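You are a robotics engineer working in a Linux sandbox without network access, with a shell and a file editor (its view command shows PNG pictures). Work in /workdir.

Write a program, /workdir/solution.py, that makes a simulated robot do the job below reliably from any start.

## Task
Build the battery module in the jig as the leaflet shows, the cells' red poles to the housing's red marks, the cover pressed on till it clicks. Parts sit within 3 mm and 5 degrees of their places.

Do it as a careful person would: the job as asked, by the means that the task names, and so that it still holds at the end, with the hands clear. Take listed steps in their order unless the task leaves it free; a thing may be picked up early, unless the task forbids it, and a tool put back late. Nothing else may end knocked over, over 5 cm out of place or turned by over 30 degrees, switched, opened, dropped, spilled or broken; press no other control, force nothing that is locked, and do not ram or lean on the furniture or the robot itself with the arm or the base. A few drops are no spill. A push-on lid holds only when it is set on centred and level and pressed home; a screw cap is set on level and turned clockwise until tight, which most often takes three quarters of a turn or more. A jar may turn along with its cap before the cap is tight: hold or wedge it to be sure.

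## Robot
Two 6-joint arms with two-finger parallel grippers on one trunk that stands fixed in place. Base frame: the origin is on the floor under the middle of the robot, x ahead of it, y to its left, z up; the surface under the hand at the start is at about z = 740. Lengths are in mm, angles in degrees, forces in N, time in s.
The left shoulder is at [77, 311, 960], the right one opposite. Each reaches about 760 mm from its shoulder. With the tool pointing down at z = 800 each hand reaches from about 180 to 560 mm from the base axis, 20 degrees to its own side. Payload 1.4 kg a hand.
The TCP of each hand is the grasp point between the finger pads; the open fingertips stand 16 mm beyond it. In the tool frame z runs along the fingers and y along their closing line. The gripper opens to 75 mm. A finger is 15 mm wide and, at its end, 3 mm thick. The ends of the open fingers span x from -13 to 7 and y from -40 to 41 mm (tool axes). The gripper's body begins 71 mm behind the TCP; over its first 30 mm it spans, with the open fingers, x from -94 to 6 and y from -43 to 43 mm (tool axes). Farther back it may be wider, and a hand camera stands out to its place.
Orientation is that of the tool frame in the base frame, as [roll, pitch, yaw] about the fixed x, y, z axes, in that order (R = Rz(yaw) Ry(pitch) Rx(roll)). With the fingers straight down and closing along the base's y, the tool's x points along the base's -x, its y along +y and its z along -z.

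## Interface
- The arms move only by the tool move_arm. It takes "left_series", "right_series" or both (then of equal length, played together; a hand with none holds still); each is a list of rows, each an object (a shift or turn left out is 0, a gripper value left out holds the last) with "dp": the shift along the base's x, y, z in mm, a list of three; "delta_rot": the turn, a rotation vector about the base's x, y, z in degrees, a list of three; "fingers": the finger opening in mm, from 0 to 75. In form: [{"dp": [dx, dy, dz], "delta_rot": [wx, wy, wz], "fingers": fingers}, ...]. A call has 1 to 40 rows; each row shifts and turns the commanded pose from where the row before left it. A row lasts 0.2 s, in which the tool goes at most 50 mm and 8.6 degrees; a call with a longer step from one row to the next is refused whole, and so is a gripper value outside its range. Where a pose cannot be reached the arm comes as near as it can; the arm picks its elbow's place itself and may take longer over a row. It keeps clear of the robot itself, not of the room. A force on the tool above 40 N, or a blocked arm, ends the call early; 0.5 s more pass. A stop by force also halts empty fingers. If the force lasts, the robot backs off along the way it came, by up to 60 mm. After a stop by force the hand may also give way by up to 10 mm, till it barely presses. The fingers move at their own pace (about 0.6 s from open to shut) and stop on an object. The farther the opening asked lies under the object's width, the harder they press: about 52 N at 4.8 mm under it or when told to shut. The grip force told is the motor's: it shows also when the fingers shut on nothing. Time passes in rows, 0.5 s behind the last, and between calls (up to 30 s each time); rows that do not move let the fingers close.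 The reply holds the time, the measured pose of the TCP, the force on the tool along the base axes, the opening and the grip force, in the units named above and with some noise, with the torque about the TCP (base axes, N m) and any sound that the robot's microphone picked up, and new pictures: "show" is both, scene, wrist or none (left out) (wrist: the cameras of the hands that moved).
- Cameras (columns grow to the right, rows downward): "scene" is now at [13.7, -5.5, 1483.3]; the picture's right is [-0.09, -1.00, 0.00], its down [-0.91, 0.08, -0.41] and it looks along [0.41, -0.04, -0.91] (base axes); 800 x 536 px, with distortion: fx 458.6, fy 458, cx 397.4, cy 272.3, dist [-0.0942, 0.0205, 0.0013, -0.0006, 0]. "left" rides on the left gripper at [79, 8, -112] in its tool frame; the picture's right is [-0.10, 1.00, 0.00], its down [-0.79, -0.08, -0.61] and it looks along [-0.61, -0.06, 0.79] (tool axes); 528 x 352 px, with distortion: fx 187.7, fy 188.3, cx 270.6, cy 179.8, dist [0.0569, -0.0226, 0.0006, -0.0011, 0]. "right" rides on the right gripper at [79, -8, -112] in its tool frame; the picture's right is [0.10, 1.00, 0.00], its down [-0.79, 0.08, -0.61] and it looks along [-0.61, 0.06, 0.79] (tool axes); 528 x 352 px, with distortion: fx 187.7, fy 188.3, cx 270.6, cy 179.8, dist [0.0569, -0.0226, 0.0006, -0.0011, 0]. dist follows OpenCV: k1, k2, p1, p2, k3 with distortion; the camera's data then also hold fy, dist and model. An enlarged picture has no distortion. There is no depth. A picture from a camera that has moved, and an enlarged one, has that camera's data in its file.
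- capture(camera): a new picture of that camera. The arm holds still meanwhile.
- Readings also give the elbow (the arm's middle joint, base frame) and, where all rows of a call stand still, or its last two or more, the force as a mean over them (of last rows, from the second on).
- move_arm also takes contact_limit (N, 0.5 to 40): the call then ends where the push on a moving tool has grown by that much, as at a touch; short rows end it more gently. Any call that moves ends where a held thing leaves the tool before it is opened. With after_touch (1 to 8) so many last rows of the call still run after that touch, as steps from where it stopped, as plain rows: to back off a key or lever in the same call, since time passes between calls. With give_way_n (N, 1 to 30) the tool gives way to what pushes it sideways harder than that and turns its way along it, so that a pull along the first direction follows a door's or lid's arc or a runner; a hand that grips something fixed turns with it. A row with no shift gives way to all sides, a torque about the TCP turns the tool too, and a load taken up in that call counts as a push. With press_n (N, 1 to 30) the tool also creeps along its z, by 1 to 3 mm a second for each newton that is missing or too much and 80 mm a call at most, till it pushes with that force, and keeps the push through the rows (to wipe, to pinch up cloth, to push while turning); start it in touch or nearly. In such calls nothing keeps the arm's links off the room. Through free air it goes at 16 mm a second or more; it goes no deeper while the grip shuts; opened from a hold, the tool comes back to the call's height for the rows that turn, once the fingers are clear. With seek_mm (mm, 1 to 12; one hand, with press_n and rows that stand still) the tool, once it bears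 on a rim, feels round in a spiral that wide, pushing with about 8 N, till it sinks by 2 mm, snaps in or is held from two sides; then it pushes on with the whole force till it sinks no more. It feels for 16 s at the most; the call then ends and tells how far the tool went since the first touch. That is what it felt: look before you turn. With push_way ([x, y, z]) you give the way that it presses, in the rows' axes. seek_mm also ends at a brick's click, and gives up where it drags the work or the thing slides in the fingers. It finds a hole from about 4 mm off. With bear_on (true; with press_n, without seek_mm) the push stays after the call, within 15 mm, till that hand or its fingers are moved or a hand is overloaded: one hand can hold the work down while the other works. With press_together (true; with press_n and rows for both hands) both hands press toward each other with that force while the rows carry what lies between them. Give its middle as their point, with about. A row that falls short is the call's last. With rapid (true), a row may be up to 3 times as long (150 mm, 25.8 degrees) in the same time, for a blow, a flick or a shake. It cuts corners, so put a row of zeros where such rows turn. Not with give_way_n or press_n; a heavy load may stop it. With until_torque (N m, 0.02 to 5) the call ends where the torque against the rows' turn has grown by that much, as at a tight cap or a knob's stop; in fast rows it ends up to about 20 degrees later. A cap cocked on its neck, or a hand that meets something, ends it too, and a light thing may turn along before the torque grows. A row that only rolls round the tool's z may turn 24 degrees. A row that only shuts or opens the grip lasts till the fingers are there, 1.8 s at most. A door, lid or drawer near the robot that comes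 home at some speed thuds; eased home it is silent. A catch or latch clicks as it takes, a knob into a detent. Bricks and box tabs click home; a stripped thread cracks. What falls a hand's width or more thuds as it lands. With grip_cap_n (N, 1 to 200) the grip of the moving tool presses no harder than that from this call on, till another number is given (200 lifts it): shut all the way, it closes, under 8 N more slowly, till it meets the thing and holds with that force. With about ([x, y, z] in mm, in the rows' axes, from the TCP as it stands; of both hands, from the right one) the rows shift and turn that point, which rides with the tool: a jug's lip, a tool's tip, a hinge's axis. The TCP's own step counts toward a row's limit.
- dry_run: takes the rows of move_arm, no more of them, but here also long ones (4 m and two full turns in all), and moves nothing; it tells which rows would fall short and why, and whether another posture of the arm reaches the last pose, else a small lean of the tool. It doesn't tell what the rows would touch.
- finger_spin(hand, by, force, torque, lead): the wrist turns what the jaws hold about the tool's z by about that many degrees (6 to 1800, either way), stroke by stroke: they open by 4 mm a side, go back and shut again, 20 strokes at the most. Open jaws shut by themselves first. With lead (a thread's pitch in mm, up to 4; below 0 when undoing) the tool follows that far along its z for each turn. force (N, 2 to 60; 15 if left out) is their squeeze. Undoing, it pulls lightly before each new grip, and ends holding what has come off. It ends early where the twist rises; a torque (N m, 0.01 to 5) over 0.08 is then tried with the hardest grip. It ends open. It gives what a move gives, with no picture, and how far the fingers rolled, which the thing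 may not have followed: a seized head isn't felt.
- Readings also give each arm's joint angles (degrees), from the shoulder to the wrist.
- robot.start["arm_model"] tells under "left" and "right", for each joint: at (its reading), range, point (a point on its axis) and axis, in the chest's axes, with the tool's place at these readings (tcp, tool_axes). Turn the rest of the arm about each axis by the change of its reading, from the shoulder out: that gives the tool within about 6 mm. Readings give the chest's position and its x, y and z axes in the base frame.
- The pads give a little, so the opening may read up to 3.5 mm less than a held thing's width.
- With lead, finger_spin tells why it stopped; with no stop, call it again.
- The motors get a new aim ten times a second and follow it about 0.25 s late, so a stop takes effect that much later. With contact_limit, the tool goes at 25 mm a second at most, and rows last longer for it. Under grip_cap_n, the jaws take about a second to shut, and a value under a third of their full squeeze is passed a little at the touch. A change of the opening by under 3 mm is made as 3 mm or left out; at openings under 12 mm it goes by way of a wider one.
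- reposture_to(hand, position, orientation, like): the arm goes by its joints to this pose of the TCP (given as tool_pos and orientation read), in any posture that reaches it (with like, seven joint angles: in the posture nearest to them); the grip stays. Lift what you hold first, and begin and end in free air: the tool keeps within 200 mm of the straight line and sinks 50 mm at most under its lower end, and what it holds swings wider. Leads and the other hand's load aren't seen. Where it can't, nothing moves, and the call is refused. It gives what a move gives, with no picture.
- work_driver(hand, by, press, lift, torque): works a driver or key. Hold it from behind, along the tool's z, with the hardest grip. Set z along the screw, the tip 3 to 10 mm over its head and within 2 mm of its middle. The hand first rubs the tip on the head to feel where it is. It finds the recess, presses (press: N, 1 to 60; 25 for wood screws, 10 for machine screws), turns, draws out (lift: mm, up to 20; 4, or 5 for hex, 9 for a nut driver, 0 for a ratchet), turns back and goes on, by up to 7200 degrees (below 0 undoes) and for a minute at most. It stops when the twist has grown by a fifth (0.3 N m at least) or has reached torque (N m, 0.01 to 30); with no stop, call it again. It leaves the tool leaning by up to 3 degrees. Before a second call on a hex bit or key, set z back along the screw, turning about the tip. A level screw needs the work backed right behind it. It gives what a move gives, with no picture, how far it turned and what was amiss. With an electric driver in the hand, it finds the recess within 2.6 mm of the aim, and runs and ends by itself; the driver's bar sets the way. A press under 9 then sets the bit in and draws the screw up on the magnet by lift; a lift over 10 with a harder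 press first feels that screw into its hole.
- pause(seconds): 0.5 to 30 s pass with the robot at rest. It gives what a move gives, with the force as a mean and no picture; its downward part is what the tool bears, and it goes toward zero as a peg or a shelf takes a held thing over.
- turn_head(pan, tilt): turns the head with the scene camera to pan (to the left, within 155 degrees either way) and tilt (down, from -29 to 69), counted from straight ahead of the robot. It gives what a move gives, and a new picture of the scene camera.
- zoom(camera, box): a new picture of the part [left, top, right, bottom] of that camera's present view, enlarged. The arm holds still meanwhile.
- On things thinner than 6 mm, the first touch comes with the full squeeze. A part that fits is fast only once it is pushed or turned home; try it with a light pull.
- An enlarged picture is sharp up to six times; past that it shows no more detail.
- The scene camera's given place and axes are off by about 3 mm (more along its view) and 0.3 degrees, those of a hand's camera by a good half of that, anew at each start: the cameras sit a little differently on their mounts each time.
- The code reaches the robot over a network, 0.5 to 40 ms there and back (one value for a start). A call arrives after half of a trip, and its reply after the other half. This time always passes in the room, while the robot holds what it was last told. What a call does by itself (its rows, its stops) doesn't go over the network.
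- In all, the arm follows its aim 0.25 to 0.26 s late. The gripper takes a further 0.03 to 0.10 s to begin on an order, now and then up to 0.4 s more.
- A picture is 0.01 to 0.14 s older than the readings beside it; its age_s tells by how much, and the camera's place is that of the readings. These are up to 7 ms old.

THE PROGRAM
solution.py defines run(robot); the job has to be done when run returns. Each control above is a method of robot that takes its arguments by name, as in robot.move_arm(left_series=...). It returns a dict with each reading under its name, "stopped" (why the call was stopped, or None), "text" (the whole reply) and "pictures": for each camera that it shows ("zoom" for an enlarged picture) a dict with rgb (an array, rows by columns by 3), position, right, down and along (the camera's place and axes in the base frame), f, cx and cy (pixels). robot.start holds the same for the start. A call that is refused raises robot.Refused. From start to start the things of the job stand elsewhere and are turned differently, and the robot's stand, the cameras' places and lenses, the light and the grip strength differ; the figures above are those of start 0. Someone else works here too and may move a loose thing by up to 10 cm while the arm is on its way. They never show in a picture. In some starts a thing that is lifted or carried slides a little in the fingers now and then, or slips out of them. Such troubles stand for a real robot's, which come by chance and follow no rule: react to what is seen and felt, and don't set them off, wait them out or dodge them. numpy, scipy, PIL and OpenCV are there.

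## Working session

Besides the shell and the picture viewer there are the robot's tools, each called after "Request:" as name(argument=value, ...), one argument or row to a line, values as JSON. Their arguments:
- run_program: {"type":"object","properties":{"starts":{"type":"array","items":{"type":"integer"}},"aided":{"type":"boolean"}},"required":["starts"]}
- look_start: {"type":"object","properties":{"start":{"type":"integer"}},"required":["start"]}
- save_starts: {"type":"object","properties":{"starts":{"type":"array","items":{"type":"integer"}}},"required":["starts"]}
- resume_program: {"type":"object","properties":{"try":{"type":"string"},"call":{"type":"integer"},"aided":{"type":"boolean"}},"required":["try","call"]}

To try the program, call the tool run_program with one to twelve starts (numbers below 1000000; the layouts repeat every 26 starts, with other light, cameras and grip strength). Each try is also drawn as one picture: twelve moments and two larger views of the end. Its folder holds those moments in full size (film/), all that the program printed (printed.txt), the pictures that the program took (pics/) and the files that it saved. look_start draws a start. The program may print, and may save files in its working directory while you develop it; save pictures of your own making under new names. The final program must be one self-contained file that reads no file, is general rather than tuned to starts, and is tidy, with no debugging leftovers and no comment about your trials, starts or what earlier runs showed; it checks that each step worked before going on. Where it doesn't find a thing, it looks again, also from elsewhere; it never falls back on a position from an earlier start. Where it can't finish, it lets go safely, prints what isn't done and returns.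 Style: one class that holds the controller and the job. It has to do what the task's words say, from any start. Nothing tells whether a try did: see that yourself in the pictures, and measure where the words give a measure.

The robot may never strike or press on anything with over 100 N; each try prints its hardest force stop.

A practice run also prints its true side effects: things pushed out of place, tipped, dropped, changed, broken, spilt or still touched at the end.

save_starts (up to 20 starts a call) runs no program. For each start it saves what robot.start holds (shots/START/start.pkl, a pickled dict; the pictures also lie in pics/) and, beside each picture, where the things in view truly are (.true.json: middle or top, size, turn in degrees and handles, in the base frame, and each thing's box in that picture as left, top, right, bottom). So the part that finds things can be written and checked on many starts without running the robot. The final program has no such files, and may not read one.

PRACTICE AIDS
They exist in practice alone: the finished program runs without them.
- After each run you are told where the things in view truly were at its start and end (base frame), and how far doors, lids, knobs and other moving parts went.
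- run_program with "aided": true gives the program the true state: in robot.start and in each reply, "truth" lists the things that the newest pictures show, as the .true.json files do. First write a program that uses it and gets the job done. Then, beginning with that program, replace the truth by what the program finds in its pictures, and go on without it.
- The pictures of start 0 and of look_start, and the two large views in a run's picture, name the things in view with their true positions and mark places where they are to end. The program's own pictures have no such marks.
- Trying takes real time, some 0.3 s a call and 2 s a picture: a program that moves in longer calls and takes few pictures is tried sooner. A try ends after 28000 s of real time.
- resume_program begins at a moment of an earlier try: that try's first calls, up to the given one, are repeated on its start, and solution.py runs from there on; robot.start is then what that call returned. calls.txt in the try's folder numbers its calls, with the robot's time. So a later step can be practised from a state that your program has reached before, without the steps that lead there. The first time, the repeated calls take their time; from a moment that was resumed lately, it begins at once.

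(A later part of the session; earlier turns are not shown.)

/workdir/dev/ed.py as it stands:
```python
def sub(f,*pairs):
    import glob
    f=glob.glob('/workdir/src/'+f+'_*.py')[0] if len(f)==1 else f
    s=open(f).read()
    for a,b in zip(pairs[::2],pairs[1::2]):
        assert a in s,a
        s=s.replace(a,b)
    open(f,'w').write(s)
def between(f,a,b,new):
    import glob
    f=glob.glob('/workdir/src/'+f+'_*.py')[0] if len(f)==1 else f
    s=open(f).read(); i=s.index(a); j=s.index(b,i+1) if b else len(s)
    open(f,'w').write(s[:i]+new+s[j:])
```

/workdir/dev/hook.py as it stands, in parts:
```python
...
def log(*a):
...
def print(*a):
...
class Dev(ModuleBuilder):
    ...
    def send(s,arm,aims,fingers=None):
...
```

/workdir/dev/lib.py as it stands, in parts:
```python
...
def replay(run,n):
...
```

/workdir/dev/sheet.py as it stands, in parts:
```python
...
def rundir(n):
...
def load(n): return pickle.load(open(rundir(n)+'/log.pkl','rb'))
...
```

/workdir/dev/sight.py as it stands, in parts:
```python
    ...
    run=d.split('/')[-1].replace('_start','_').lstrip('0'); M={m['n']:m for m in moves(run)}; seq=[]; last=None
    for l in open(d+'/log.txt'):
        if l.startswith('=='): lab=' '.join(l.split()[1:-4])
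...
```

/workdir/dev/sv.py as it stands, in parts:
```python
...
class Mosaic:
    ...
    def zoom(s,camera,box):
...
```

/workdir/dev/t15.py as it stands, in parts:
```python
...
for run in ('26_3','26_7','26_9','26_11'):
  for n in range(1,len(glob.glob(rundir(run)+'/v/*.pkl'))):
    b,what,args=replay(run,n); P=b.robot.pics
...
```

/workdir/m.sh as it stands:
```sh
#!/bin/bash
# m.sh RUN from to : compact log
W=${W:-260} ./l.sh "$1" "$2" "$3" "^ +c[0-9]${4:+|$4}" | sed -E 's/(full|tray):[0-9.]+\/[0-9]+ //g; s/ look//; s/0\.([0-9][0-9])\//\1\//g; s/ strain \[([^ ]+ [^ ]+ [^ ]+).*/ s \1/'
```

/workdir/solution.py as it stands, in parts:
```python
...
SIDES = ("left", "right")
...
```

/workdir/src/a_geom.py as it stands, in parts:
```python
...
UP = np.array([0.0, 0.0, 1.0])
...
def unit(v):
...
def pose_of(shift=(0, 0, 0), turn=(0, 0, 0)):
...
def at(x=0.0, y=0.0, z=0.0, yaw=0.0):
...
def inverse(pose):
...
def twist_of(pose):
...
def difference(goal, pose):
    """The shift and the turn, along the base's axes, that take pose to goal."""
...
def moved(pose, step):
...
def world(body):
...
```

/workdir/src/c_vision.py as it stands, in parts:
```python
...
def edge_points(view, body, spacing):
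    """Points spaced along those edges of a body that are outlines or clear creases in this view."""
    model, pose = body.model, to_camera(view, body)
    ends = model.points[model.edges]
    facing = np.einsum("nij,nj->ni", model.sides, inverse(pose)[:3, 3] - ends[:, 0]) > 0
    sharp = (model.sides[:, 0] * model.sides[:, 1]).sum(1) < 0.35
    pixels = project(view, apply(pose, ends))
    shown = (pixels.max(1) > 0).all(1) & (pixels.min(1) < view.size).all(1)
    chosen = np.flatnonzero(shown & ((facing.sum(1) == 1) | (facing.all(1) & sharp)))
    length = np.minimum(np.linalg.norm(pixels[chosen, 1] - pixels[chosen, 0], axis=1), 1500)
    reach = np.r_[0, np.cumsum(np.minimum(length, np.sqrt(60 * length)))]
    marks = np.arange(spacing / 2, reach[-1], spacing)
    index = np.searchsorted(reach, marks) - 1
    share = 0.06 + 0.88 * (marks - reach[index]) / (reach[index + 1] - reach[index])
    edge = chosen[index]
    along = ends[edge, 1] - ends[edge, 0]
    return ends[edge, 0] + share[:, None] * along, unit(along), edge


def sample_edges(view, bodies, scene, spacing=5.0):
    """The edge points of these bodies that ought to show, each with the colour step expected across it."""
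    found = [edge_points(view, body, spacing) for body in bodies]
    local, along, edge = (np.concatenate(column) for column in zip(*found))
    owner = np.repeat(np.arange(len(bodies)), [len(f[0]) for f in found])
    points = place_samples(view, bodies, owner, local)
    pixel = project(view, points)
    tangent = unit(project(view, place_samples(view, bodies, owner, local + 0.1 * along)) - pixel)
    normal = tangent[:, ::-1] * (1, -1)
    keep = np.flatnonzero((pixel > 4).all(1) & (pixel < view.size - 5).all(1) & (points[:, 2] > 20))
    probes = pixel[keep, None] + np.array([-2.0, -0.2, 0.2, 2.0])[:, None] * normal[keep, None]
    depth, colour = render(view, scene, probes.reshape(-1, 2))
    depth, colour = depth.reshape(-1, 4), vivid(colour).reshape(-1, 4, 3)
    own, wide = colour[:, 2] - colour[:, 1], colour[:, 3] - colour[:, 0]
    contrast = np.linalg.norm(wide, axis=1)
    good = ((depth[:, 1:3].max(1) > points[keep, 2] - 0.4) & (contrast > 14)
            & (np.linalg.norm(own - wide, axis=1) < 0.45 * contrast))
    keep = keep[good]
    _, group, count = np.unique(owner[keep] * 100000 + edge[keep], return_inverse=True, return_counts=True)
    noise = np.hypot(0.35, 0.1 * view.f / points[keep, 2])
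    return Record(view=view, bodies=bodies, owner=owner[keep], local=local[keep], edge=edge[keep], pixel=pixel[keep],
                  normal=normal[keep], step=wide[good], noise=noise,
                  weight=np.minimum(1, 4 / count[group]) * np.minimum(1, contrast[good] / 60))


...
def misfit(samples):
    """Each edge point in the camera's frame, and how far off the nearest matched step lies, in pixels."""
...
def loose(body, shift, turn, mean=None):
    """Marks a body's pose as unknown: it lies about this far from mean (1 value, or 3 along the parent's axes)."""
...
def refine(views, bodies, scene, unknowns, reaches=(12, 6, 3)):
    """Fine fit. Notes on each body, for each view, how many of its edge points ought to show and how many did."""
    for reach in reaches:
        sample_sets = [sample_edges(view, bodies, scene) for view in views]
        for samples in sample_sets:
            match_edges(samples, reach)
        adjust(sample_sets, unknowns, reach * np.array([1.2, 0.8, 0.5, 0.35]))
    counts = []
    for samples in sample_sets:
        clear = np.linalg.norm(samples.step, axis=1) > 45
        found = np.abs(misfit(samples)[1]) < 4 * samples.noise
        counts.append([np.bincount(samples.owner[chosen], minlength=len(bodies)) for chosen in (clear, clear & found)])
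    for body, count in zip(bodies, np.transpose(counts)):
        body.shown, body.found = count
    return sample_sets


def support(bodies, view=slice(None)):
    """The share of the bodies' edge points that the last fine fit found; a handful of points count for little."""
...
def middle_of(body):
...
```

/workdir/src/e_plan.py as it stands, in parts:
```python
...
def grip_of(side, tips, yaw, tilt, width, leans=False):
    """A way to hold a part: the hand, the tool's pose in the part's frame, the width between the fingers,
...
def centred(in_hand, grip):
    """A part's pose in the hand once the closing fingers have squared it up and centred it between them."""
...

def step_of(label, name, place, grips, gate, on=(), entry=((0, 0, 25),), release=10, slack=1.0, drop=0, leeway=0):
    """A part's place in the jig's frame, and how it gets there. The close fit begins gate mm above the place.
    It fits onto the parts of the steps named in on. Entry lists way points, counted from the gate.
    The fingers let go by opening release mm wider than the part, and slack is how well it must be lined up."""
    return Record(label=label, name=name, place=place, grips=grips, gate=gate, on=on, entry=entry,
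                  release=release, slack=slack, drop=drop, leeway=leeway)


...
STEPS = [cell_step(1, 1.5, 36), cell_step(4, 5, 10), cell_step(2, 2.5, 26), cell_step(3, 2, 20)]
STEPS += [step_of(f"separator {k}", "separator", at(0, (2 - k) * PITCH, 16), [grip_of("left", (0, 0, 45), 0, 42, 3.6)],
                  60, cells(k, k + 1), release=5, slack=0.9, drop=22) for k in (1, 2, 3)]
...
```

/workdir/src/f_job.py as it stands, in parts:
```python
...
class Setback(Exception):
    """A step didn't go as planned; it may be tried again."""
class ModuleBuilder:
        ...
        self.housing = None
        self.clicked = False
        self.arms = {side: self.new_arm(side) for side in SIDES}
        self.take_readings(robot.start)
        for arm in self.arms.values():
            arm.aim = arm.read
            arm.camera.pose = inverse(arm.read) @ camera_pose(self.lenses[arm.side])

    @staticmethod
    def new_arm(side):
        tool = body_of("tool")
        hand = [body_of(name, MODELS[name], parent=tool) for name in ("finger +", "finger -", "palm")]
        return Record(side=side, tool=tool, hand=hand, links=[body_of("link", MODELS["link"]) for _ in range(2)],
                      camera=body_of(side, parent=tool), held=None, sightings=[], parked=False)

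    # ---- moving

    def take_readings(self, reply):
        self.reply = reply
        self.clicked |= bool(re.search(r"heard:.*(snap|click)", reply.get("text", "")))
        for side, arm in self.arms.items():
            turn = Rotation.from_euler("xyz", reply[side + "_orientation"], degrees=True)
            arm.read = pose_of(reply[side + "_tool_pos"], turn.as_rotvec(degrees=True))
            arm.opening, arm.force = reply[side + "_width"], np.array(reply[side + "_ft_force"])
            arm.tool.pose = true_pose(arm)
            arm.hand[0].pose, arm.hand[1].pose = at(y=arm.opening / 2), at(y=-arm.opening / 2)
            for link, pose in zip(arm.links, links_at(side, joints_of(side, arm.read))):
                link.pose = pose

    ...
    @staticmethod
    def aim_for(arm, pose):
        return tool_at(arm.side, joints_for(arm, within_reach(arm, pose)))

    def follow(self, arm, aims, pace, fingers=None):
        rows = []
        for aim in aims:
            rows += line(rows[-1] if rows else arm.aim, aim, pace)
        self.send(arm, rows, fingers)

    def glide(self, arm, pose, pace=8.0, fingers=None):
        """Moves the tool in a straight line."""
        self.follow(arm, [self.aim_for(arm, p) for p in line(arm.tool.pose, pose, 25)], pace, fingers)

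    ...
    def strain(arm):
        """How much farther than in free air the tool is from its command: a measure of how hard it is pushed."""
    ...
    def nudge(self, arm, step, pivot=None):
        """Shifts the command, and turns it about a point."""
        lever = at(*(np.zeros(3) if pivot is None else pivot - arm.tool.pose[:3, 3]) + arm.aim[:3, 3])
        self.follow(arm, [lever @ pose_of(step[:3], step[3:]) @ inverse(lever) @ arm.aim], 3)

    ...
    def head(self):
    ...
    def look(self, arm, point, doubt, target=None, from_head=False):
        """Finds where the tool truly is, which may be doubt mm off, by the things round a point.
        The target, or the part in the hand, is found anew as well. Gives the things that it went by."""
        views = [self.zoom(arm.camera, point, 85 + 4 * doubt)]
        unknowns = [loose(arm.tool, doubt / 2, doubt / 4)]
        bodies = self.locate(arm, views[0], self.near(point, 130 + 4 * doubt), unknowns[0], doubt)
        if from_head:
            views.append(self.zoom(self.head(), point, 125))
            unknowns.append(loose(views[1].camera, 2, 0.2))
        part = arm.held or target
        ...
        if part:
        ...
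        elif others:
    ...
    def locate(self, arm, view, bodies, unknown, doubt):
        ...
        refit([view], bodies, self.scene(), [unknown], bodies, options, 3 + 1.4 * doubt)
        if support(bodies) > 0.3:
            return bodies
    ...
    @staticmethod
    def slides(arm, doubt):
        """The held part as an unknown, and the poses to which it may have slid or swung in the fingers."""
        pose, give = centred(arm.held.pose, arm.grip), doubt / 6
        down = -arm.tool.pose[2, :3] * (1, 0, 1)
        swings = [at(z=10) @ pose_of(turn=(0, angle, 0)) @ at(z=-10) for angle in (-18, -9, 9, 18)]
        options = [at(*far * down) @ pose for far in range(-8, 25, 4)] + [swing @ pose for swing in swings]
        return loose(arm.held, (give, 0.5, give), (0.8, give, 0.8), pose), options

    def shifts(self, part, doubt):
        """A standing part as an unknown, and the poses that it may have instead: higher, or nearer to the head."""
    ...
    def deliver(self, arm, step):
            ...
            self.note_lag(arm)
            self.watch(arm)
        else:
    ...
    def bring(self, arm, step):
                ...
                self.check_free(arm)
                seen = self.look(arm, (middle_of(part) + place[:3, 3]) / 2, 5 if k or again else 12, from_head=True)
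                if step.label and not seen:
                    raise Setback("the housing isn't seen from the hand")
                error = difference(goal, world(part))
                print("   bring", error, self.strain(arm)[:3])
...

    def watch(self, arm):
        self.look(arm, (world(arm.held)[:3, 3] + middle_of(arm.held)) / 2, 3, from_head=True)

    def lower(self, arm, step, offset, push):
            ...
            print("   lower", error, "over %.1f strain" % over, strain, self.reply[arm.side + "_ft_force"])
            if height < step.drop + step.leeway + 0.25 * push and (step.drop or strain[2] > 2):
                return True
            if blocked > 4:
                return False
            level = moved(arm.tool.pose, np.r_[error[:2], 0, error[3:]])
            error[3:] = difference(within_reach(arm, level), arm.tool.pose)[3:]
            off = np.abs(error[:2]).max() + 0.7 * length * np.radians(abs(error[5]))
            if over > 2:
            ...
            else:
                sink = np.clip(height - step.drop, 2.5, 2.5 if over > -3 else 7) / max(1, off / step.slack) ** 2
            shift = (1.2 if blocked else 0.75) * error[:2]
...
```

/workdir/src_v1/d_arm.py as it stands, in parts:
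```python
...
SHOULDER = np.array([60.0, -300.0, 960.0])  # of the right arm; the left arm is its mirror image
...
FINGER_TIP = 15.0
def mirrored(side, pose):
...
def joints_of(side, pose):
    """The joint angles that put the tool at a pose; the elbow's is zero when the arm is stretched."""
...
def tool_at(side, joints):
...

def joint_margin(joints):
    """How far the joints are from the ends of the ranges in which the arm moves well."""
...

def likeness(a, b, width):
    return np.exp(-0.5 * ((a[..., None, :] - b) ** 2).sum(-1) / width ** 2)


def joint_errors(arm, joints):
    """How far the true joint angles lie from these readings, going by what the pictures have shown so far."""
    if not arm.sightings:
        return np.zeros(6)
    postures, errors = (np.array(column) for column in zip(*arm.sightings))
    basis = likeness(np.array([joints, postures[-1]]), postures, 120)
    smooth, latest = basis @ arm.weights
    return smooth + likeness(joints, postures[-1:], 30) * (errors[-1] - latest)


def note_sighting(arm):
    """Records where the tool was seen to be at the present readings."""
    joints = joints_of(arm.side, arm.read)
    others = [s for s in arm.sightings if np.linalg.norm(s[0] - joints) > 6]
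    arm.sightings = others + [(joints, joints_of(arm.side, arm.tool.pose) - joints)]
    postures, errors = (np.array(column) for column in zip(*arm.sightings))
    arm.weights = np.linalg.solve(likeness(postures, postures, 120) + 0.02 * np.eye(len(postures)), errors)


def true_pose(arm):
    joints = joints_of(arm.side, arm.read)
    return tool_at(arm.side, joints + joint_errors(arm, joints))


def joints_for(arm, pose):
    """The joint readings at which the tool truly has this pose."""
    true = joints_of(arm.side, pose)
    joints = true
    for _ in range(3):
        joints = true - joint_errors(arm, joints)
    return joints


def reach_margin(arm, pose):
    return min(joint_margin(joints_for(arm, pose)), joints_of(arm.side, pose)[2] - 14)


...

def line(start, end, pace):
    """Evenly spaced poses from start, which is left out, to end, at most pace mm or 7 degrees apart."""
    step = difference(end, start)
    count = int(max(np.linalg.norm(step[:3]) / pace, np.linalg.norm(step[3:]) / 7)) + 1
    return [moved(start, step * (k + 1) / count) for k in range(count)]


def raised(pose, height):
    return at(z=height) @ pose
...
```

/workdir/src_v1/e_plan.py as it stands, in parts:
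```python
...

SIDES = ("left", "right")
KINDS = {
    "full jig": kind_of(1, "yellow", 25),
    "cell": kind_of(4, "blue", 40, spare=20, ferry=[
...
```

Request:
resume_program(
  try="026_start7",
  call=543,
  aided=true,
)

```text
start 7: the program ran to its end; ended at 458 s after 122 calls; force stops 0; side effects: wm can0 is still touched; picture: runs/028_start7/film.png
truly, at the start (base frame, mm): prismatic cell middle [396.0, 190.0, 783.0], turned -94.0 degrees; prismatic cell middle [483.0, 215.0, 783.0], turned -84.0 degrees; prismatic cell middle [381.0, 41.0, 783.0], turned -74.0 degrees; prismatic cell middle [504.0, 117.0, 783.0], turned -83.0 degrees; cell separator middle [620.0, 231.0, 777.0], turned -90.0 degrees; cell separator middle [620.0, 184.0, 777.0], turned -90.0 degrees; cell separator middle [620.0, 139.0, 777.0], turned -90.0 degrees; pole frame middle [637.0, -232.0, 746.0], turned -118.0 degrees; sense board middle [529.0, -245.0, 762.0], turned -90.0 degrees; bus bar middle [497.0, -221.0, 757.0], turned -87.0 degrees; bus bar middle [477.0, -304.0, 757.0], turned -89.0 degrees; bus bar middle [491.0, -367.0, 757.0], turned -89.0 degrees; red terminal pillar middle [529.0, -330.0, 764.0], turned -90.0 degrees; black terminal pillar middle [529.0, -380.0, 764.0], turned -90.0 degrees; vented cover middle [643.0, -373.0, 777.0], turned -99.0 degrees
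truly, at the end (base frame, mm): prismatic cell middle [468.0, -44.0, 917.0], turned 90.0 degrees; prismatic cell middle [483.0, 215.0, 783.0], turned -84.0 degrees; prismatic cell middle [514.0, -11.0, 795.0], turned -90.0 degrees; prismatic cell middle [514.0, -91.0, 795.0], turned 90.0 degrees; cell separator middle [620.0, 231.0, 777.0], turned -90.0 degrees; cell separator middle [620.0, 184.0, 777.0], turned -90.0 degrees; cell separator middle [620.0, 139.0, 777.0], turned -90.0 degrees; pole frame middle [637.0, -232.0, 746.0], turned -118.0 degrees; sense board middle [529.0, -245.0, 762.0], turned -90.0 degrees; bus bar middle [497.0, -221.0, 757.0], turned -87.0 degrees; bus bar middle [477.0, -304.0, 757.0], turned -89.0 degrees; bus bar middle [491.0, -367.0, 757.0], turned -89.0 degrees; red terminal pillar middle [529.0, -330.0, 764.0], turned -90.0 degrees; black terminal pillar middle [529.0, -380.0, 764.0], turned -90.0 degrees; vented cover middle [643.0, -373.0, 777.0], turned -99.0 degrees; four-cell housing middle [515.0, -51.0, 799.0], turned -90.0 degrees
(40, 30, 4) read 29 [-10.8, -3.7, -4.5] last [ -9.   7. -26.]
(30, 26, 2) read 26 [-11.1, -4.1, -5.3] last [-10.   6. -27.]
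(26, 22, 2) read 21 [-10.1, -4.3, -5.1] last [-11.   5. -28.]
(22, 18, 2) read 17 [-1.7, -0.7, -0.7] last [-11.   5. -27.]
(18, 14, 2) read 13 [1.8, 2.1, 0.1] last [-17.   3. -31.]
   Tx [2. 0. 0. 0. 0. 0. 0. 0. 0.]
   Tz [3. 0. 0. 0. 0. 0. 0. 0. 0.]
   Rz [2. 0. 0. 0. 0. 0. 0. 0. 0.]
(14, 10, 2) read 12 [4.0, 2.4, 0.4] last [-20.   1. -33.]
(10, 14, 2) read 13 [-5.4, -1.9, -4.4] last [-17.   1. -33.]
(14, 22, 2) read 22 [-7.0, -3.9, -5.0] last [ -9.   2. -28.]
   Tx [-17. -13.  -8.  -3.   0.   0.   0.   0.   0.]
   Tz [-19. -18. -11.  -4.   0.  -1.  -1.   0.   0.]
   Rz [ 1. -1. -1. -1.  0.  0.  0.  0.  0.]
(22, 36, 4) read 36 [3.7, 0.8, -3.2] last [ -9.   2. -32.]
(36, 21, 5) read 20 [-2.0, -0.7, -1.1] last [-10.   4. -27.]
   Tx [3. 0. 0. 0. 0. 0. 0. 0. 0.]
   Tz [4. 1. 0. 0. 0. 0. 0. 0. 0.]
   Rx [2. 0. 0. 0. 0. 0. 0. 0. 0.]
   Rz [2. 0. 0. 0. 0. 0. 0. 0. 0.]
(21, 36, 4) read 36 [3.3, 0.8, -4.3] last [-10.   4. -32.]
   Tx [-7. -1.  0.  0.  0.  0.  0.  0.  0.]
   Tz [-8. -1.  0.  0.  0.  0.  0.  0.  0.]
   Rx [-2. -1. -0. -0. -0. -0. -0. -0.  0.]
(36, 21, 15) read 20 [-10.6, -4.8, -5.0] last [-12.   5. -27.]
```

```bash
cd /workdir/dev; cat > t16.py <<'E'
from lib import *
# collect (read pose, true pose, doubt, held) of every look
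import re
D={}
for run in sys.argv[1:]:
    L=[]; ns=sorted(int(os.path.basename(f)[:-4]) for f in glob.glob(rundir(run)+'/v/*.pkl')); prev=None
    for n in ns:
        b,what,args=replay(run,n)
        if prev:
            side,q,d,held,m,st=prev; S=b.arms[side].sightings
            if S and np.abs(S[-1][0]-q).max()<1e-6: L.append((side,q,S[-1][1],d,held,m,st))
        prev=(args[0].side,joints_of(args[0].side,args[0].read),args[2],args[0].held and args[0].held.name,n,b.strain(args[0])) if what=='look' else None
    D[run]=L
pickle.dump(D,open('sight3.pkl','wb'))
for run,L in D.items():
    for side in ('right',):
        X=np.array([(l[1][2],l[2][2]) for l in L if l[0]==side and (run!='26_7' or l[5]<168)])
        print(run,side,len(X),[ (e,round(np.median(X[np.abs(X[:,0]-e)<4,1]),1)) for e in range(16,110,8) if (np.abs(X[:,0]-e)<4).any()])
E
python t16.py 26_3 26_7 26_9 26_11 | sed 's/np.float64//g'
```

```text
26_3 right 222 [(16, (10.0)), (24, (8.4)), (32, (7.3)), (40, (6.5)), (48, (4.8)), (56, (3.7)), (64, (3.5)), (80, (3.2)), (96, (3.0))]
26_7 right 117 [(16, (20.9)), (24, (17.1)), (32, (13.3)), (40, (9.6)), (48, (11.1)), (56, (7.6)), (64, (7.8)), (72, (6.4)), (80, (5.9))]
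26_9 right 132 [(32, (-12.2)), (40, (-9.1)), (48, (-7.8)), (56, (-6.6)), (64, (-5.2)), (72, (-4.6)), (80, (-2.3)), (88, (-2.3)), (96, (-1.9)), (104, (-2.0))]
26_11 right 677 [(24, (2.4)), (32, (1.8)), (40, (1.6)), (48, (1.4)), (56, (2.2)), (64, (1.0)), (72, (0.8)), (80, (1.9)), (88, (1.4)), (96, (0.5))]
```

```bash
cd /workdir/dev; cat > t17.py <<'E'
from lib import *
D=pickle.load(open('sight3.pkl','rb'))
def enc(mode,side,q,T):
    R=tool_at(side,q)
    return {'joint':lambda:joints_of(side,T)-q,'tool':lambda:twist_of(inverse(R)@T),'base':lambda:difference(T,R),
      'swing':lambda:np.kron(np.eye(2),at(yaw=-q[0]*(1 if side=='right' else -1))[:3,:3])@difference(T,R)}[mode]()
def dec(mode,side,q,e):
    R=tool_at(side,q)
    return {'joint':lambda:tool_at(side,q+e),'tool':lambda:R@pose_of(e[:3],e[3:]),'base':lambda:moved(R,e),
      'swing':lambda:moved(R,np.kron(np.eye(2),at(yaw=q[0]*(1 if side=='right' else -1))[:3,:3])@e)}[mode]()
for mode in ('joint','tool','base','swing'):
  for W,N,w2,only in ((120,.02,30,0),(120,.02,30,1),(200,.02,30,1),(120,.1,30,1),(200,.005,15,1)):
    far,near=[],[]
    for run,L in D.items():
        for side in SIDES:
            S=[]; last=None
            for s,q,e,d,held,n,st in L:
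                if s!=side or (run=='26_7' and n>135): continue
                T=tool_at(side,q+e)
                if S:
                    P,E=map(np.array,zip(*S)); w=np.linalg.solve(likeness(P,P,W)+N*np.eye(len(P)),E)
                    a,b=likeness(np.array([q,last[0]]),P,W)@w; p=a+likeness(q,last[0][None],w2)*(last[1]-b)
                    (far if d>=12 else near).append(difference(T,dec(mode,side,q,p)))
                last=(q,enc(mode,side,q,T))
                if d>=8 or not only: S=[x for x in S if np.linalg.norm(x[0]-q)>6]+[last]
    f=lambda X:np.percentile(np.linalg.norm(X,axis=1),(50,90,100))
    far,near=np.array(far),np.array(near); print(mode,W,N,w2,only,len(far),f(far[:,:3]),f(far[:,3:]),f(near[:,:3]))
E
python t17.py
```

```text
joint 120 0.02 30 0 76 [ 2.43  7.02 12.49] [0.56 1.54 5.8 ] [ 0.7   2.   18.67]
joint 120 0.02 30 1 76 [ 2.54  7.39 13.17] [0.54 1.32 5.31] [ 0.71  2.03 18.08]
joint 200 0.02 30 1 76 [ 2.69  6.8  17.56] [0.49 1.2  2.64] [ 0.71  2.05 18.11]
joint 120 0.1 30 1 76 [ 2.69  7.66 13.09] [0.54 1.34 4.69] [ 0.7   2.05 18.11]
joint 200 0.005 15 1 76 [ 2.45  6.49 16.  ] [0.54 1.17 4.04] [ 0.71  2.03 18.54]
tool 120 0.02 30 0 76 [ 2.74 11.13 22.48] [0.84 3.31 7.43] [ 0.7   1.94 21.03]
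tool 120 0.02 30 1 76 [ 3.08  9.77 22.62] [0.8  3.14 7.3 ] [ 0.7   1.95 21.7 ]
tool 200 0.02 30 1 76 [ 3.36 10.47 29.39] [0.78 3.52 7.6 ] [ 0.71  1.95 21.79]
tool 120 0.1 30 1 76 [ 3.38  9.62 23.56] [0.83 3.24 7.43] [ 0.7   1.89 21.77]
tool 200 0.005 15 1 76 [ 3.34 10.47 27.87] [0.83 3.33 7.29] [ 0.71  1.99 24.99]
base 120 0.02 30 0 76 [ 2.71  6.34 13.78] [0.8  2.04 5.81] [ 0.71  1.97 21.16]
base 120 0.02 30 1 76 [ 2.49  6.72 10.92] [0.94 1.85 6.24] [ 0.7   1.94 21.59]
base 200 0.02 30 1 76 [ 2.59  6.61 14.82] [0.9  1.73 4.85] [ 0.7   1.92 21.62]
base 120 0.1 30 1 76 [ 2.55  7.09 10.74] [0.96 1.96 5.99] [ 0.69  1.91 21.54]
base 200 0.005 15 1 76 [ 2.42  6.31 17.2 ] [0.8  1.68 5.51] [ 0.7   1.96 24.72]
swing 120 0.02 30 0 76 [ 2.52  6.39 13.7 ] [0.6  1.81 6.01] [ 0.7   1.95 21.27]
swing 120 0.02 30 1 76 [ 2.44  6.77 10.66] [0.66 1.85 6.26] [ 0.7   1.94 21.84]
swing 200 0.02 30 1 76 [ 2.6   6.41 13.39] [0.7  1.62 4.88] [ 0.7   1.91 21.73]
swing 120 0.1 30 1 76 [ 2.42  6.58 10.5 ] [0.7  1.82 5.99] [ 0.69  1.91 21.59]
swing 200 0.005 15 1 76 [ 2.21  6.49 15.47] [0.63 1.6  5.61] [ 0.7   1.96 25.17]
```

```bash
cd /workdir/dev; cat > t18.py <<'E'
"""t18.py NAME RUN... : replay all looks in which NAME is held; print supports and jumps"""
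from lib import *
name=sys.argv[1]
for run in sys.argv[2:]:
    out=[]
    for l in open(rundir(run)+'/log.txt'):
        m=re.match(r' +#(\d+) d(\d+) .*%s\*'%name,l)
        if not m: continue
        b,what,args=replay(run,int(m[1])); p=args[0].held; p0=p.pose
        try: b.look(*args)
        except Exception as e: out.append('#%s ERR'%m[1]); continue
        d=twist_of(inverse(p0)@p.pose)
        out.append('%s%s%s'%('\n #%s d%s '%(m[1],m[2]) if int(m[2])>5 else '','+'.join('%d/%d'%x for x in zip(p.found,p.shown)),'#%s%s'%(m[1],d.round(0)) if np.abs(d).max()>1.5 else ''))
    print(run,*out)
E
python t18.py sepa 26_9 26_11 | sed -E 's/ +/ /g' | cut -c1-420
```

```text
26_9 
 #194 d8 48/57#194[1. 0. 2. 0. 1. 0.] 
 #195 d12 30/40+0/0 31/46+0/0 36/51+0/0 36/48+0/0 37/50+0/0 28/41+0/0 24/39+0/0 34/43+0/0#202[-7. 0. 1. 0. 9. -0.] 27/42+0/0 33/49+0/0 28/48+0/0 22/39+0/0 22/31+0/0 23/38+0/0 27/36+0/0 29/36+0/0 31/38+0/0 36/41+0/0 37/48+0/0 39/41+0/0 37/38+0/0 38/39+0/0 36/37+0/0 36/38+0/0 36/38+0/0 36/38+0/0 34/35+0/0 32/34+0/0 44/46+0/0 43/45+0/0 18/19+0/0 18/19+0/0 32/33+0/0#227[ 0. -0. -4. 0. -0. -0.] 29/30+0/0#228[-0. 1. -1. 0.
 #307 d12 7/23+0/0#307[-1. 0. -4. -0. -0. 1.] 13/30+0/0 28/38+0/0#309[ 0. 0. -5. 0. -0. -0.] 29/38+0/0#310[ 0. -0. -5. -0. -0. 0.] 27/37+0/0#311[ 0. 1. -6. 0. -0. 1.] 27/36+0/0#312[-0. 1. -6. 1. -1. 1.] 16/26+0/0 13/25+0/0 14/25+0/0 14/24+0/0 15/25+0/0 16/25+0/0 16/25+0/0 16/25+0/0 15/25+0/0 15/25+0/0 13/25+0/0 13/25+0/0 14/24+0/0 14/24+0/0 15/25+0/0 16/26+0/0 16/26+0/0 17/26+0/0 16/26+0/0 17/26+0/0 14/26+0/0 14/26+0
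 #400 d12 8/18+0/0#400[ 0. 0. 3. 0. 0. -0.] 8/17+0/0 8/17+0/0 9/17+0/0 9/18+0/0 11/20+0/0 11/20+0/0 26/34+0/0#407[ 0. -0. -20. -0. -0. 0.] 27/33+0/0#408[ 0. 0. -16. 0. -0. -0.] 25/32+0/0#409[ -0. 0. -16. 0. -0. -0.] 25/32+0/0#410[ -0. 0. -16. 0. -0. -0.] 24/31+0/0#411[ -0. 0. -20. 0. -0. -0.] 25/33+0/0#412[ -0. 0. -16. 0. -0. -0.] 25/33+0/0#413[ -0. 0. -16. 0. -0. -0.] 25/33+0/0#414[ -0. 0. -16. 0. -0. -0.] 25/33+0/0
26_11 
 #181 d8 22/37 
 #182 d12 16/33+0/0#182[ 1. 0. 2. -0. 1. 0.] 10/26+0/0 12/27+0/0 13/27+0/0 33/40+0/0#186[-7. 0. 1. 0. 9. -1.] 36/42+0/0#187[-7. 0. 1. 0. 9. -1.] 35/42+0/0#188[-7. -0. 0. 0. 9. -1.] 23/32+0/0 30/34+0/0#190[-7. 0. 1. 0. 9. -1.] 41/46+0/0#191[-7. -1. 1. 0. 9. -2.] 28/28+0/0 28/28+0/0 27/30+0/0 27/31+0/0 32/34+0/0 26/26+0/0 32/35+0/0 27/27+0/0 26/28+0/0 32/36+0/0 25/25+0/0 23/25+0/0 33/35+0/0#204[-0. -1. -0. -0. -0. -2.]
 #212 d8 42/47 
 #213 d12 13/30+0/0 17/36+0/0 9/26+0/0 12/28+0/0 12/29+0/0 16/34+0/0 19/32+0/0#219[-7. 0. 1. 0. 9. -0.] 22/32+0/0#220[-7. 0. 1. 0. 9. -0.] 34/43+0/0#221[-7. 0. 1. 0. 9. -1.] 33/43+0/0#222[-7. 0. 1. 0. 9. -1.] 20/31+0/0 19/31+0/0 21/32+0/0 23/35+0/0 27/35+0/0 23/29+0/0 32/38+0/0 32/36+0/0#230[ 0. -1. 0. 0. -0. -2.] 34/38+0/0 39/43+0/0 24/28+0/0 
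 #241 d8 41/48#241[-0. 0. 7. 0. 0. 0.] 
 #242 d12 9/24+6/11#242[-1. -0. 7. -0. -3. -1.] 12/20+1/5 12/36+0/11 8/26+11/13 19/39+7/16 13/31+3/23 18/31+7/22 16/25+9/24 16/29+4/19 9/29+7/16 11/31+2/14 24/35+5/14 14/32+3/10 27/28+5/12#255[-15. -0. 1. 0. 18. -2.] 29/29+7/10#256[-7. -0. 0. 0. 9. -1.] 25/28+3/6#257[-7. 1. 0. 0. 9. 0.] 23/31+0/1 30/31+3/6 24/30+2/11 21/29+2/11 20/31+3/13 22/37+4/9 22/39+3/9 23/43+0/3 23/43+0/2 19/43+0/0 14/38+0/1 15/36+0/0 14/26+0/0
```

```bash
cd /workdir/dev; python show.py 26_11 1.6 185:0:160,0,400,352 214:0:160,0,400,352 26_9 201:0:160,0,400,352
```

```text
185 full:0.94/122 hous:0.89/227 cell:0.72/67 cell:0.76/189 cell:0.69/131 cell:0.89/165 sepa*:0.42/27
214 full:0.94/77 hous:0.91/182 cell:0.78/174 cell:0.70/161 cell:0.66/151 cell:0.74/83 sepa:0.49/55 sepa*:0.42/36
201 full:0.93/129 hous:0.92/229 cell:0.73/110 cell:0.74/202 cell:0.91/157 cell:0.69/77 sepa*:0.56/39
```

View /workdir/pics/a.png

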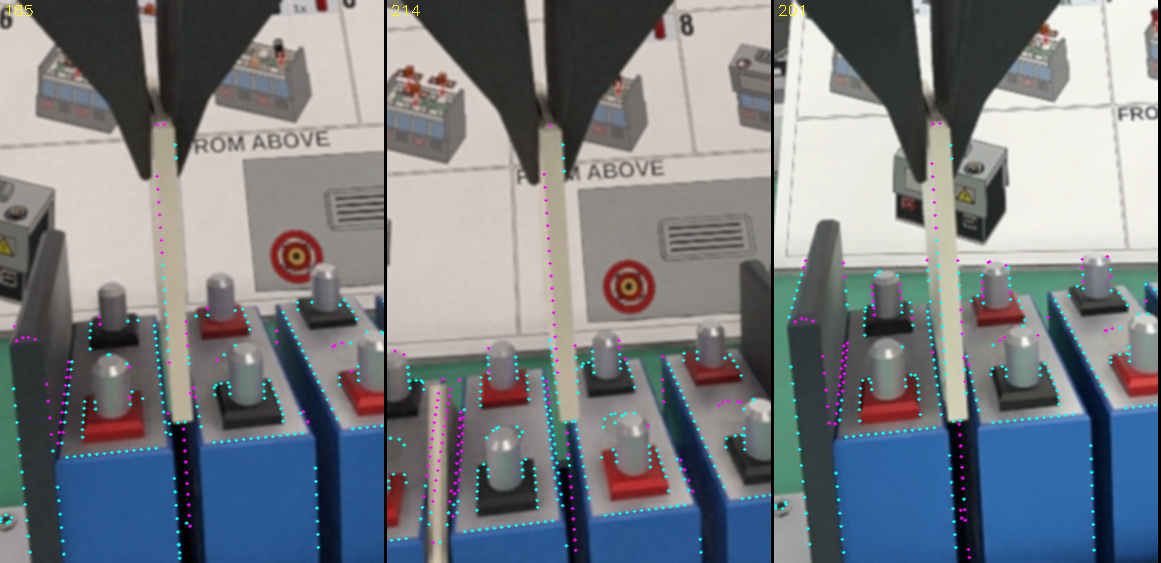

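```bash
cd /workdir; cp -r src /tmp/src_a; cd dev; python - <<'E'
from ed import *
sub('c','''    """Points spaced along those edges of a body that are outlines or clear creases in this view."""''',
'''    """Points spaced along a body's outlines and sharp creases: places, directions, edges, and which are outlines."""''',
'unit(along), edge\n','unit(along), edge, ~facing[edge].all(1)\n',
'local, along, edge = (','local, along, edge, outline = (',
'step=wide[good], noise=noise,','step=wide[good], noise=noise, clear=outline[keep] & (contrast[good] > 45),',
'''        clear = np.linalg.norm(samples.step, axis=1) > 45
        found = np.abs(misfit(samples)[1]) < 4 * samples.noise
        counts.append([np.bincount(samples.owner[chosen], minlength=len(bodies)) for chosen in (clear, clear & found)])''',
'''        found = samples.clear & (np.abs(misfit(samples)[1]) < 4 * samples.noise)
        counts.append([np.bincount(samples.owner[chosen], minlength=len(bodies)) for chosen in (samples.clear, found)])''')
between('f','    def slides(','    def shifts(','''    def slides(arm, doubt):
        """The held part as an unknown, and the poses to which it may have slid in the fingers."""
        pose, give = centred(arm.held.pose, arm.grip), doubt / 6
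        down = -arm.tool.pose[2, :3] * (1, 0, 1)
        options = [at(*far * down) @ pose for far in range(-4, 25, 4)]
        return loose(arm.held, (give, 0.5, give), (0.8, give, 0.8), pose), options

''')
E
cat > t19.py <<'E'
"""t19.py stride RUN... : replay looks; statistics of supports by role"""
from lib import *
from collections import defaultdict
S=defaultdict(list); J=[]
for run in sys.argv[2:]:
    run,*lim=run.split(':')
    for l in open(rundir(run)+'/log.txt'):
        m=re.match(r' +#(\d+) d(\d+) ',l)
        if not m or (int(m[2])<6 and int(m[1])%int(sys.argv[1])) or (lim and int(m[1])>int(lim[0])): continue
        b,what,args=replay(run,int(m[1])); p=args[0].held or args[3]; p0=p and p.pose; tag='%s#%s'%(run,m[1])
        seen=b.look(*args)
        S['all'].append((support(seen,0) if seen else 0,sum(x.shown[0] for x in seen),tag))
        if p:
            S[p.name+(' held' if args[0].held else ' placed' if args[2]==6 else ' target')].append((support([p]),p.shown.sum(),tag))
            d=twist_of(inverse(p0)@p.pose)
            if np.abs(d).max()>3: J.append('%s %s%s'%(tag,p.name[:4],d.round(0)))
for k,v in sorted(S.items()):
    v.sort(); print(k,len(v),np.percentile([x[0] for x in v],(10,50)).round(2),int(np.median([x[1] for x in v])),*['%.2f/%d@%s'%x for x in v[:3]])
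print(*J,sep='; ')
E
(python t19.py 3 26_11:305 26_7:137 > /tmp/a.txt &  python t19.py 3 26_9:201 26_3:250 > /tmp/b.txt; wait); cat /tmp/a.txt /tmp/b.txt | sed -E 's/ +/ /g' | cut -c1-900
```

```text
all 175 [0.74 0.88] 227 0.00/0@26_7#24 0.00/0@26_7#36 0.37/39@26_7#30
cell held 93 [0.66 0.84] 127 0.16/158@26_7#36 0.17/152@26_7#30 0.23/120@26_7#24
cell placed 5 [0.76 0.84] 116 0.73/66@26_11#77 0.79/113@26_11#33 0.84/131@26_11#129
cell target 24 [0.82 0.9 ] 157 0.69/136@26_11#150 0.80/158@26_11#135 0.82/160@26_7#3
frame held 8 [0.82 0.84] 237 0.82/221@26_11#297 0.82/228@26_11#300 0.83/232@26_11#285
frame target 2 [0.76 0.84] 361 0.75/463@26_11#280 0.94/260@26_11#282
separator held 32 [0.38 0.62] 24 0.32/27@26_11#267 0.35/22@26_11#273 0.38/20@26_11#270
separator placed 3 [0.59 0.6 ] 25 0.59/25@26_11#278 0.60/16@26_11#234 0.84/27@26_11#205
26_11#97 cell[ 4. 1. 0. -0. -0. -1.]
all 181 [0.8 0.9] 215 0.29/55@26_9#27 0.56/39@26_9#45 0.56/35@26_9#48
cell held 105 [0.73 0.83] 120 0.66/88@26_3#123 0.68/107@26_9#168 0.68/95@26_3#103
cell placed 8 [0.71 0.75] 108 0.70/23@26_3#82 0.71/54@26_9#78 0.73/114@26_9#33
cell target 32 [0.8 0.92] 146 0.72/50@26_3#6 0.74/130@26_3#144 0.75/134@26_3#87
separator held 29 [0.64 0.8 ] 25 0.52/19@26_9#201 0.55/25@26_3#183 0.62/20@26_3#192
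separator placed 1 [0.79 0.79] 15 0.79/15@26_3#236
26_3#10 cell[ 0. 0. -3. -0. -0. -0.]; 26_3#132 cell[ 1. 0. -6. 0. -2. 0.]; 26_3#236 sepa[-1. 3. -0. -0. 0. 4.]
```

```bash
cd /workdir/dev; python show.py 26_9 0.9 27 26_3 132 26_7 30; cd ..; ./n.sh 26_7 'cell 1' 'cell 4' '^ +(has|examine)' | cut -c1-150 | sed -n '20,30p;60,70p'; ./n.sh 26_3 'cell 1' 'sep' | grep -E "^#13[0-4] " | cut -c1-150
```

```text
27 full:0.96/280 hous:0.82/331 cell*:0.81/122
132 full:0.96/90 hous:0.91/40 cell*:0.89/97
30 full:0.64/108 hous:0.54/272 cell:0.81/84 cell*:0.17/152
#18 d5 cell*:79/136 tool[-6 1 0 1 -1 0] T[-0 1 1 1 0.] b[4.6 -4 -4.2 -0.4 0.7 -0.3] [0.3 1.6 4.2] l[4.7 0.1 -58.2 -0.3 0.6 -0.6] s 0 0 0
#19 d3 cell*:76/223 tool[-5 -1 -4 -1 1 0] T[-1 0 1 1 1.] l[8.7 2.6 -46.5 0.5 -0.8 -0.3] s -0.9 -0.3 -1.3
#20 d3 cell*:78/234 tool[-3 -2 -1 0 0 0] T[-2 -0 0 0 1.] l[5.9 2.6 -45 0.4 -0.7 0.3] s -1 -0.4 -0.1
#21 d3 cell*:74/213 tool[7 1 15 2 -3 0] T[-1 0 -1 -0 2.] l[-7.7 -0.4 -52.7 -0.5 0.7 0.6] s -1.7 -1 -2.8
#22 d3 UNSEEN cell*:29/152 T[31 18 48 0 2.] l[-35.8 -11 -61.9 -3.5 9.1 -0.6] s 30.1 8.2 12.6
#23 d3 cell*:55/201 tool[7 15 2 2 -2 -1] T[-7 10 -24 -1 5.] l[-23.4 -12.4 -51.9 -1.1 1.9 1.5] s 0 0 0
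#24 d3 UNSEEN cell*:32/159 T[29 23 41 0 1.] l[-25.4 -15.2 -80.8 -4.5 6.3 -0.1] s 28.7 18 40
#25 d3 cell*:76/160 tool[4 -7 17 0 -2 1] T[-3 -0 -8 0 4.] l[-14.8 -1.1 -75.4 0.1 1.9 -0.7] s 0 0 0
#26 d3 UNSEEN cell*:42/197 T[18 10 30 0 4.] l[-3.6 1.3 -70.3 0.4 2.3 -0.5] s 7.6 2.5 9
#27 d3 cell*:48/199 tool[-16 -2 -3 -3 0 1] T[6 7 29 0 4.] l[7.5 3.7 -72.1 2.9 1.8 -1.4] s 6.1 2.5 5.3
#28 d3 cell*:54/207 tool[-3 -1 0 -1 2 0] T[10 9 30 1 4.] l[-4.7 -1.5 -77.5 3.2 0.3 -1.1] s 0 0 0
#58 d3 cell*:70/138 T[-1 -1 0 -0 0.] l[0.4 -0.1 -29.9 -0.2 -0.3 -0 ] s 3.1 0.8 4.7
#59 d3 cell*:70/135 T[-1 -1 -0 -0 0.] l[0.3 -0 -29.7 -0.2 -0.2 -0.1] s 2.6 1 4.6
#60 d3 cell*:71/135 T[-1 -1 -0 -0 0.] l[0.4 0 -29.6 -0.2 -0.3 -0.1] s 2.3 1 4.9
#61 d3 cell*:68/118 T[-1 -1 -0 -0 0.] l[0.2 -0.1 -26.5 -0.1 -0.3 -0.1] s 2.5 0.4 2.5
#62 d3 cell*:69/118 T[-1 0 -0 0 0.] l[0.2 -0.1 -26.3 -0.1 -0.4 -0.1] s 2.2 0.4 4.5
#63 d3 cell*:74/134 T[-1 -0 -1 -0 0.]
#64 d3 cell*:66/145 T[-1 0 -1 -0 0.] l[-0.4 -0.1 -32 -0.2 -0 -0.1] s 0 0 0
#65 d3 cell*:67/137 T[-1 -0 0 -0 0.] l[0.3 0.1 -30 -0.2 -0.1 -0 ] s -0.1 -0.1 3
#66 d3 cell*:68/132 T[-1 -0 -0 -0 0.] l[0.3 0.1 -28.6 -0.3 -0 0 ] s -0.6 -0.3 4.2
#67 d3 cell*:72/126 T[-1 -0 -0 -0 0.] l[0.2 0.1 -25.7 -0.2 -0.2 -0 ] s -0.7 0.5 3.6
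#68 d3 cell*:76/136 T[-1 -0 -0 -0 0.] l[-0.1 0.1 -24.3 -0.2 -0.3 -0 ] s -0.5 -0.1 5
#130 d4 cell:79/167 T[-10 -0 1 0 0.] a[-0.3 0.3 -1 -0.1 0.7 -0.1] [1 0 2.7]
#131 d8 cell*:79/101 T[-10 -0 3 -0 0.]
#132 d12 cell*:90/115 tool[-1 3 1 -1 0 -1] part[0 0 7 0 -2 0] T[-10 4 2 -0 2.] b[2.5 -7 3.3 -0.7 0.8 0.3] [0 0 0.] l[2.3 -7.3 -21.7 -0.7 0.8 0.3] s 0 
#133 d3 cell*:90/145 T[-10 2 2 -0 2.] l[-1.9 -1.9 -15.5 -0.6 1.1 0.1] s 0.8 0.1 -0.6
#134 d3 cell*:88/148 T[-10 1 3 0 1.] l[-1 -1.1 -10.8 -0.5 0.5 -0.2] s 0.8 0.1 -0.2
```

View /workdir/pics/a.png

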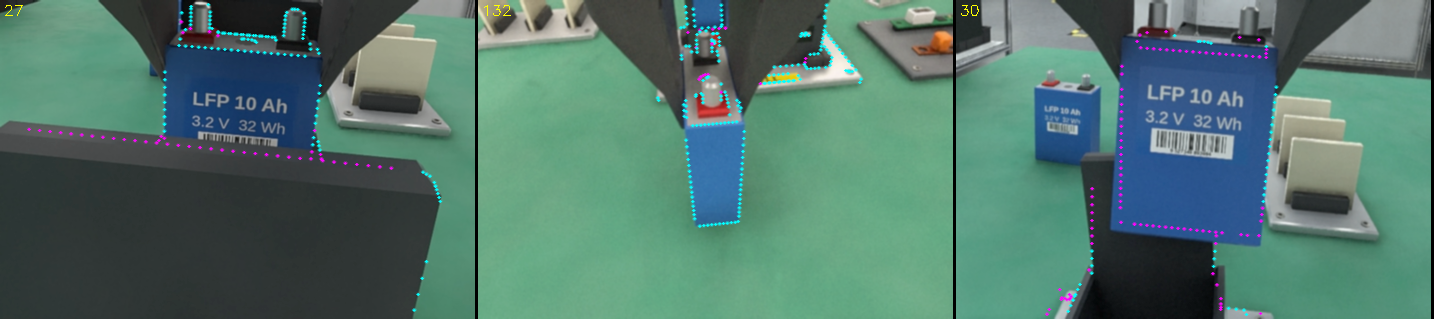

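```bash
cd /workdir/dev; python - <<'E'
from ed import *
between('d','def joint_margin(','def line(','''def likeness(a, b, width):
    return np.exp(-0.5 * ((a[..., None, :] - b) ** 2).sum(-1) / width ** 2)


def reading_error(arm, read):
    """The shift and the turn from a tool pose as read to the true one, going by what the pictures have shown."""
    if not arm.sightings:
        return np.zeros(6)
    joints = joints_of(arm.side, read)
    postures, errors = (np.array(column) for column in zip(*arm.sightings))
    smooth, latest = likeness(np.array([joints, postures[-1]]), postures, 120) @ arm.weights
    return smooth + likeness(joints, postures[-1:], 30) * (errors[-1] - latest)


def note_sighting(arm):
    """Records where the tool was seen to be at the present readings."""
    joints = joints_of(arm.side, arm.read)
    others = [s for s in arm.sightings if np.linalg.norm(s[0] - joints) > 6]
    arm.sightings = others + [(joints, difference(arm.tool.pose, arm.read))]
    postures, errors = (np.array(column) for column in zip(*arm.sightings))
    arm.weights = np.linalg.solve(likeness(postures, postures, 120) + 0.03 * np.eye(len(postures)), errors)


def true_pose(arm, read):
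    return moved(read, reading_error(arm, read))


def reading_for(arm, pose):
    """The pose that is read when the tool truly has this one."""
    read = pose
    for _ in range(3):
        read = moved(pose, -reading_error(arm, read))
    return read


def joints_at(arm, read):
    """The joint angles that go with a pose as read, but for the elbow's true one where that is nearer to its end."""
    joints = joints_of(arm.side, read)
    joints[2] = min(joints[2], joints_of(arm.side, true_pose(arm, read))[2] + 4)
    return joints


def joint_margin(arm, read, ease=0):
    """How far the joints are from the ends of the ranges in which the arm moves well.
    Ease asks for that much more bend in the elbow, which makes for steadier steps."""
    low, high = np.array([-70, -60, 18 + ease, -71, -80, -113]), np.array([85, 100, 145, 99, 80, 113])
    joints = joints_at(arm, read)
    return min((joints - low).min(), (high - joints).min())


def reach_margin(arm, pose):
    return joint_margin(arm, reading_for(arm, pose))


def leaned(arm, read, ease=0):
    """A pose as read, leaned about the fingertips or the held part's foot as little as the arm needs to reach it."""
    out = unit((read[:3, 3] - mirrored(arm.side, at(*SHOULDER))[:3, 3]) * (1, 1, 0))
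    pivot = at(*arm.held.pose[:3, 3]) if arm.held else at(z=FINGER_TIP)
    best = (-np.inf, read)
    for angle in LEANS:
        option = moved(read @ pivot, np.r_[0, 0, 0, angle * np.cross(out, UP)]) @ inverse(pivot)
        margin = joint_margin(arm, option, ease)
        if margin >= 0:
            return option
        if margin > best[0]:
            best = (margin, option)
    return best[1]


def within_reach(arm, pose, ease):
    return true_pose(arm, leaned(arm, reading_for(arm, pose), ease))


def aim_for(arm, pose):
    return leaned(arm, reading_for(arm, pose))


def unhurried(arm, start, end):
    """Splits a row up where the arm is nearly stretched, since the hand sways there if the elbow turns fast."""
    elbows = [joints_at(arm, read)[2] for read in (start, end)]
    return between(start, end, int(np.ptp(elbows) / (0.3 + max(min(elbows), 15) ** 2 / 600)) + 1)


def between(start, end, count):
    """So many evenly spaced poses from start, which is left out, to end."""
    step = difference(end, start)
    return [moved(start, step * (k + 1) / count) for k in range(count)]


''')
between('d','def line(','def raised(','''def line(start, end, pace):
    """Poses from start to end, at most pace mm or 7 degrees apart."""
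    step = difference(end, start)
    return between(start, end, int(max(np.linalg.norm(step[:3]) / pace, np.linalg.norm(step[3:]) / 7)) + 1)


''')
sub('d','SIDES = ("left", "right")\n','SIDES = ("left", "right")\nLEANS = sorted({*np.arange(0, 8, 0.5), *range(-30, 62, 2)}, key=abs)\n')
sub('f','arm.tool.pose = true_pose(arm)','arm.tool.pose = true_pose(arm, arm.read)','self.aim_for(','aim_for(')
between('f','''    @staticmethod
    def aim_for''','    def glide','''    def follow(self, arm, aims, pace, fingers=None):
        """Takes the arm's command through these poses, by at most pace mm to a row."""
        rows = [arm.aim]
        for aim in aims:
            for pose in line(rows[-1], aim, pace):
                rows += unhurried(arm, rows[-1], pose)
        self.send(arm, rows[1:], fingers)

''')
sub('f','self.follow(arm, [lever @ pose_of(step[:3], step[3:]) @ inverse(lever) @ arm.aim], 3)',
 'self.follow(arm, [leaned(arm, lever @ pose_of(step[:3], step[3:]) @ inverse(lever) @ arm.aim)], 3)',
'''        if from_head:
            views.append(self.zoom(self.head(), point, 125))''','''        if not bodies and doubt < 16:
            return self.look(arm, point, doubt + 9, target, from_head)
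        if from_head:
            views.append(self.zoom(self.head(), point, 125))''',
'if support(bodies) > 0.3:','if support(bodies) > 0.4:',
'''                seen = self.look(arm, (middle_of(part) + place[:3, 3]) / 2, 5 if k or again else 12, from_head=True)
                if step.label and not seen:
                    raise Setback("the housing isn't seen from the hand")
''','''                self.watch(arm, step, 5 if k or again else 12, place)
''',
'''    def watch(self, arm):
        self.look(arm, (world(arm.held)[:3, 3] + middle_of(arm.held)) / 2, 3, from_head=True)
''','''    def watch(self, arm, step, doubt=3, place=None):
        """Looks at the held part and at what lies under it. A close fit isn't tried blind."""
        under = (world(arm.held) if place is None else place)[:3, 3]
        if not self.look(arm, (under + middle_of(arm.held)) / 2, doubt, from_head=True) and step.gate:
            raise Setback(f"the place for the {arm.held.name} isn't seen from the hand")
''','self.watch(arm)','self.watch(arm, step)',
'''            if height < step.drop + step.leeway + 0.25 * push and (step.drop or strain[2] > 2):
                return True
            if blocked > 4:
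                return False
            level = moved(arm.tool.pose, np.r_[error[:2], 0, error[3:]])
            error[3:] = difference(within_reach(arm, level), arm.tool.pose)[3:]
''','''            if height < step.drop or (height < step.leeway + 0.25 * push and strain[2] > 2):
                return True
            if blocked > 4:
                return False
            if over < 5 and np.linalg.norm(error[:2]) > 15:
                raise Setback(f"the {part.name} has strayed from its place")
''')
sub('e','drop=0, leeway=0','drop=-6, leeway=0','grip_of("left", (0, 0, 45), 0, 42, 3.6)','grip_of("left", (0, 0, 47), 0, 42, 3.6)','drop=22','drop=20.5')
sub('f','np.clip(height - step.drop, 2.5,','np.clip(height - max(step.drop, 0), 2.5,')
E
grep -n "joints_for\|joint_errors\|true_pose(arm)" ../src/*.py hook.py t11.py sv.py; cd ..; python mk.py dev
```

```text
(no output)
```

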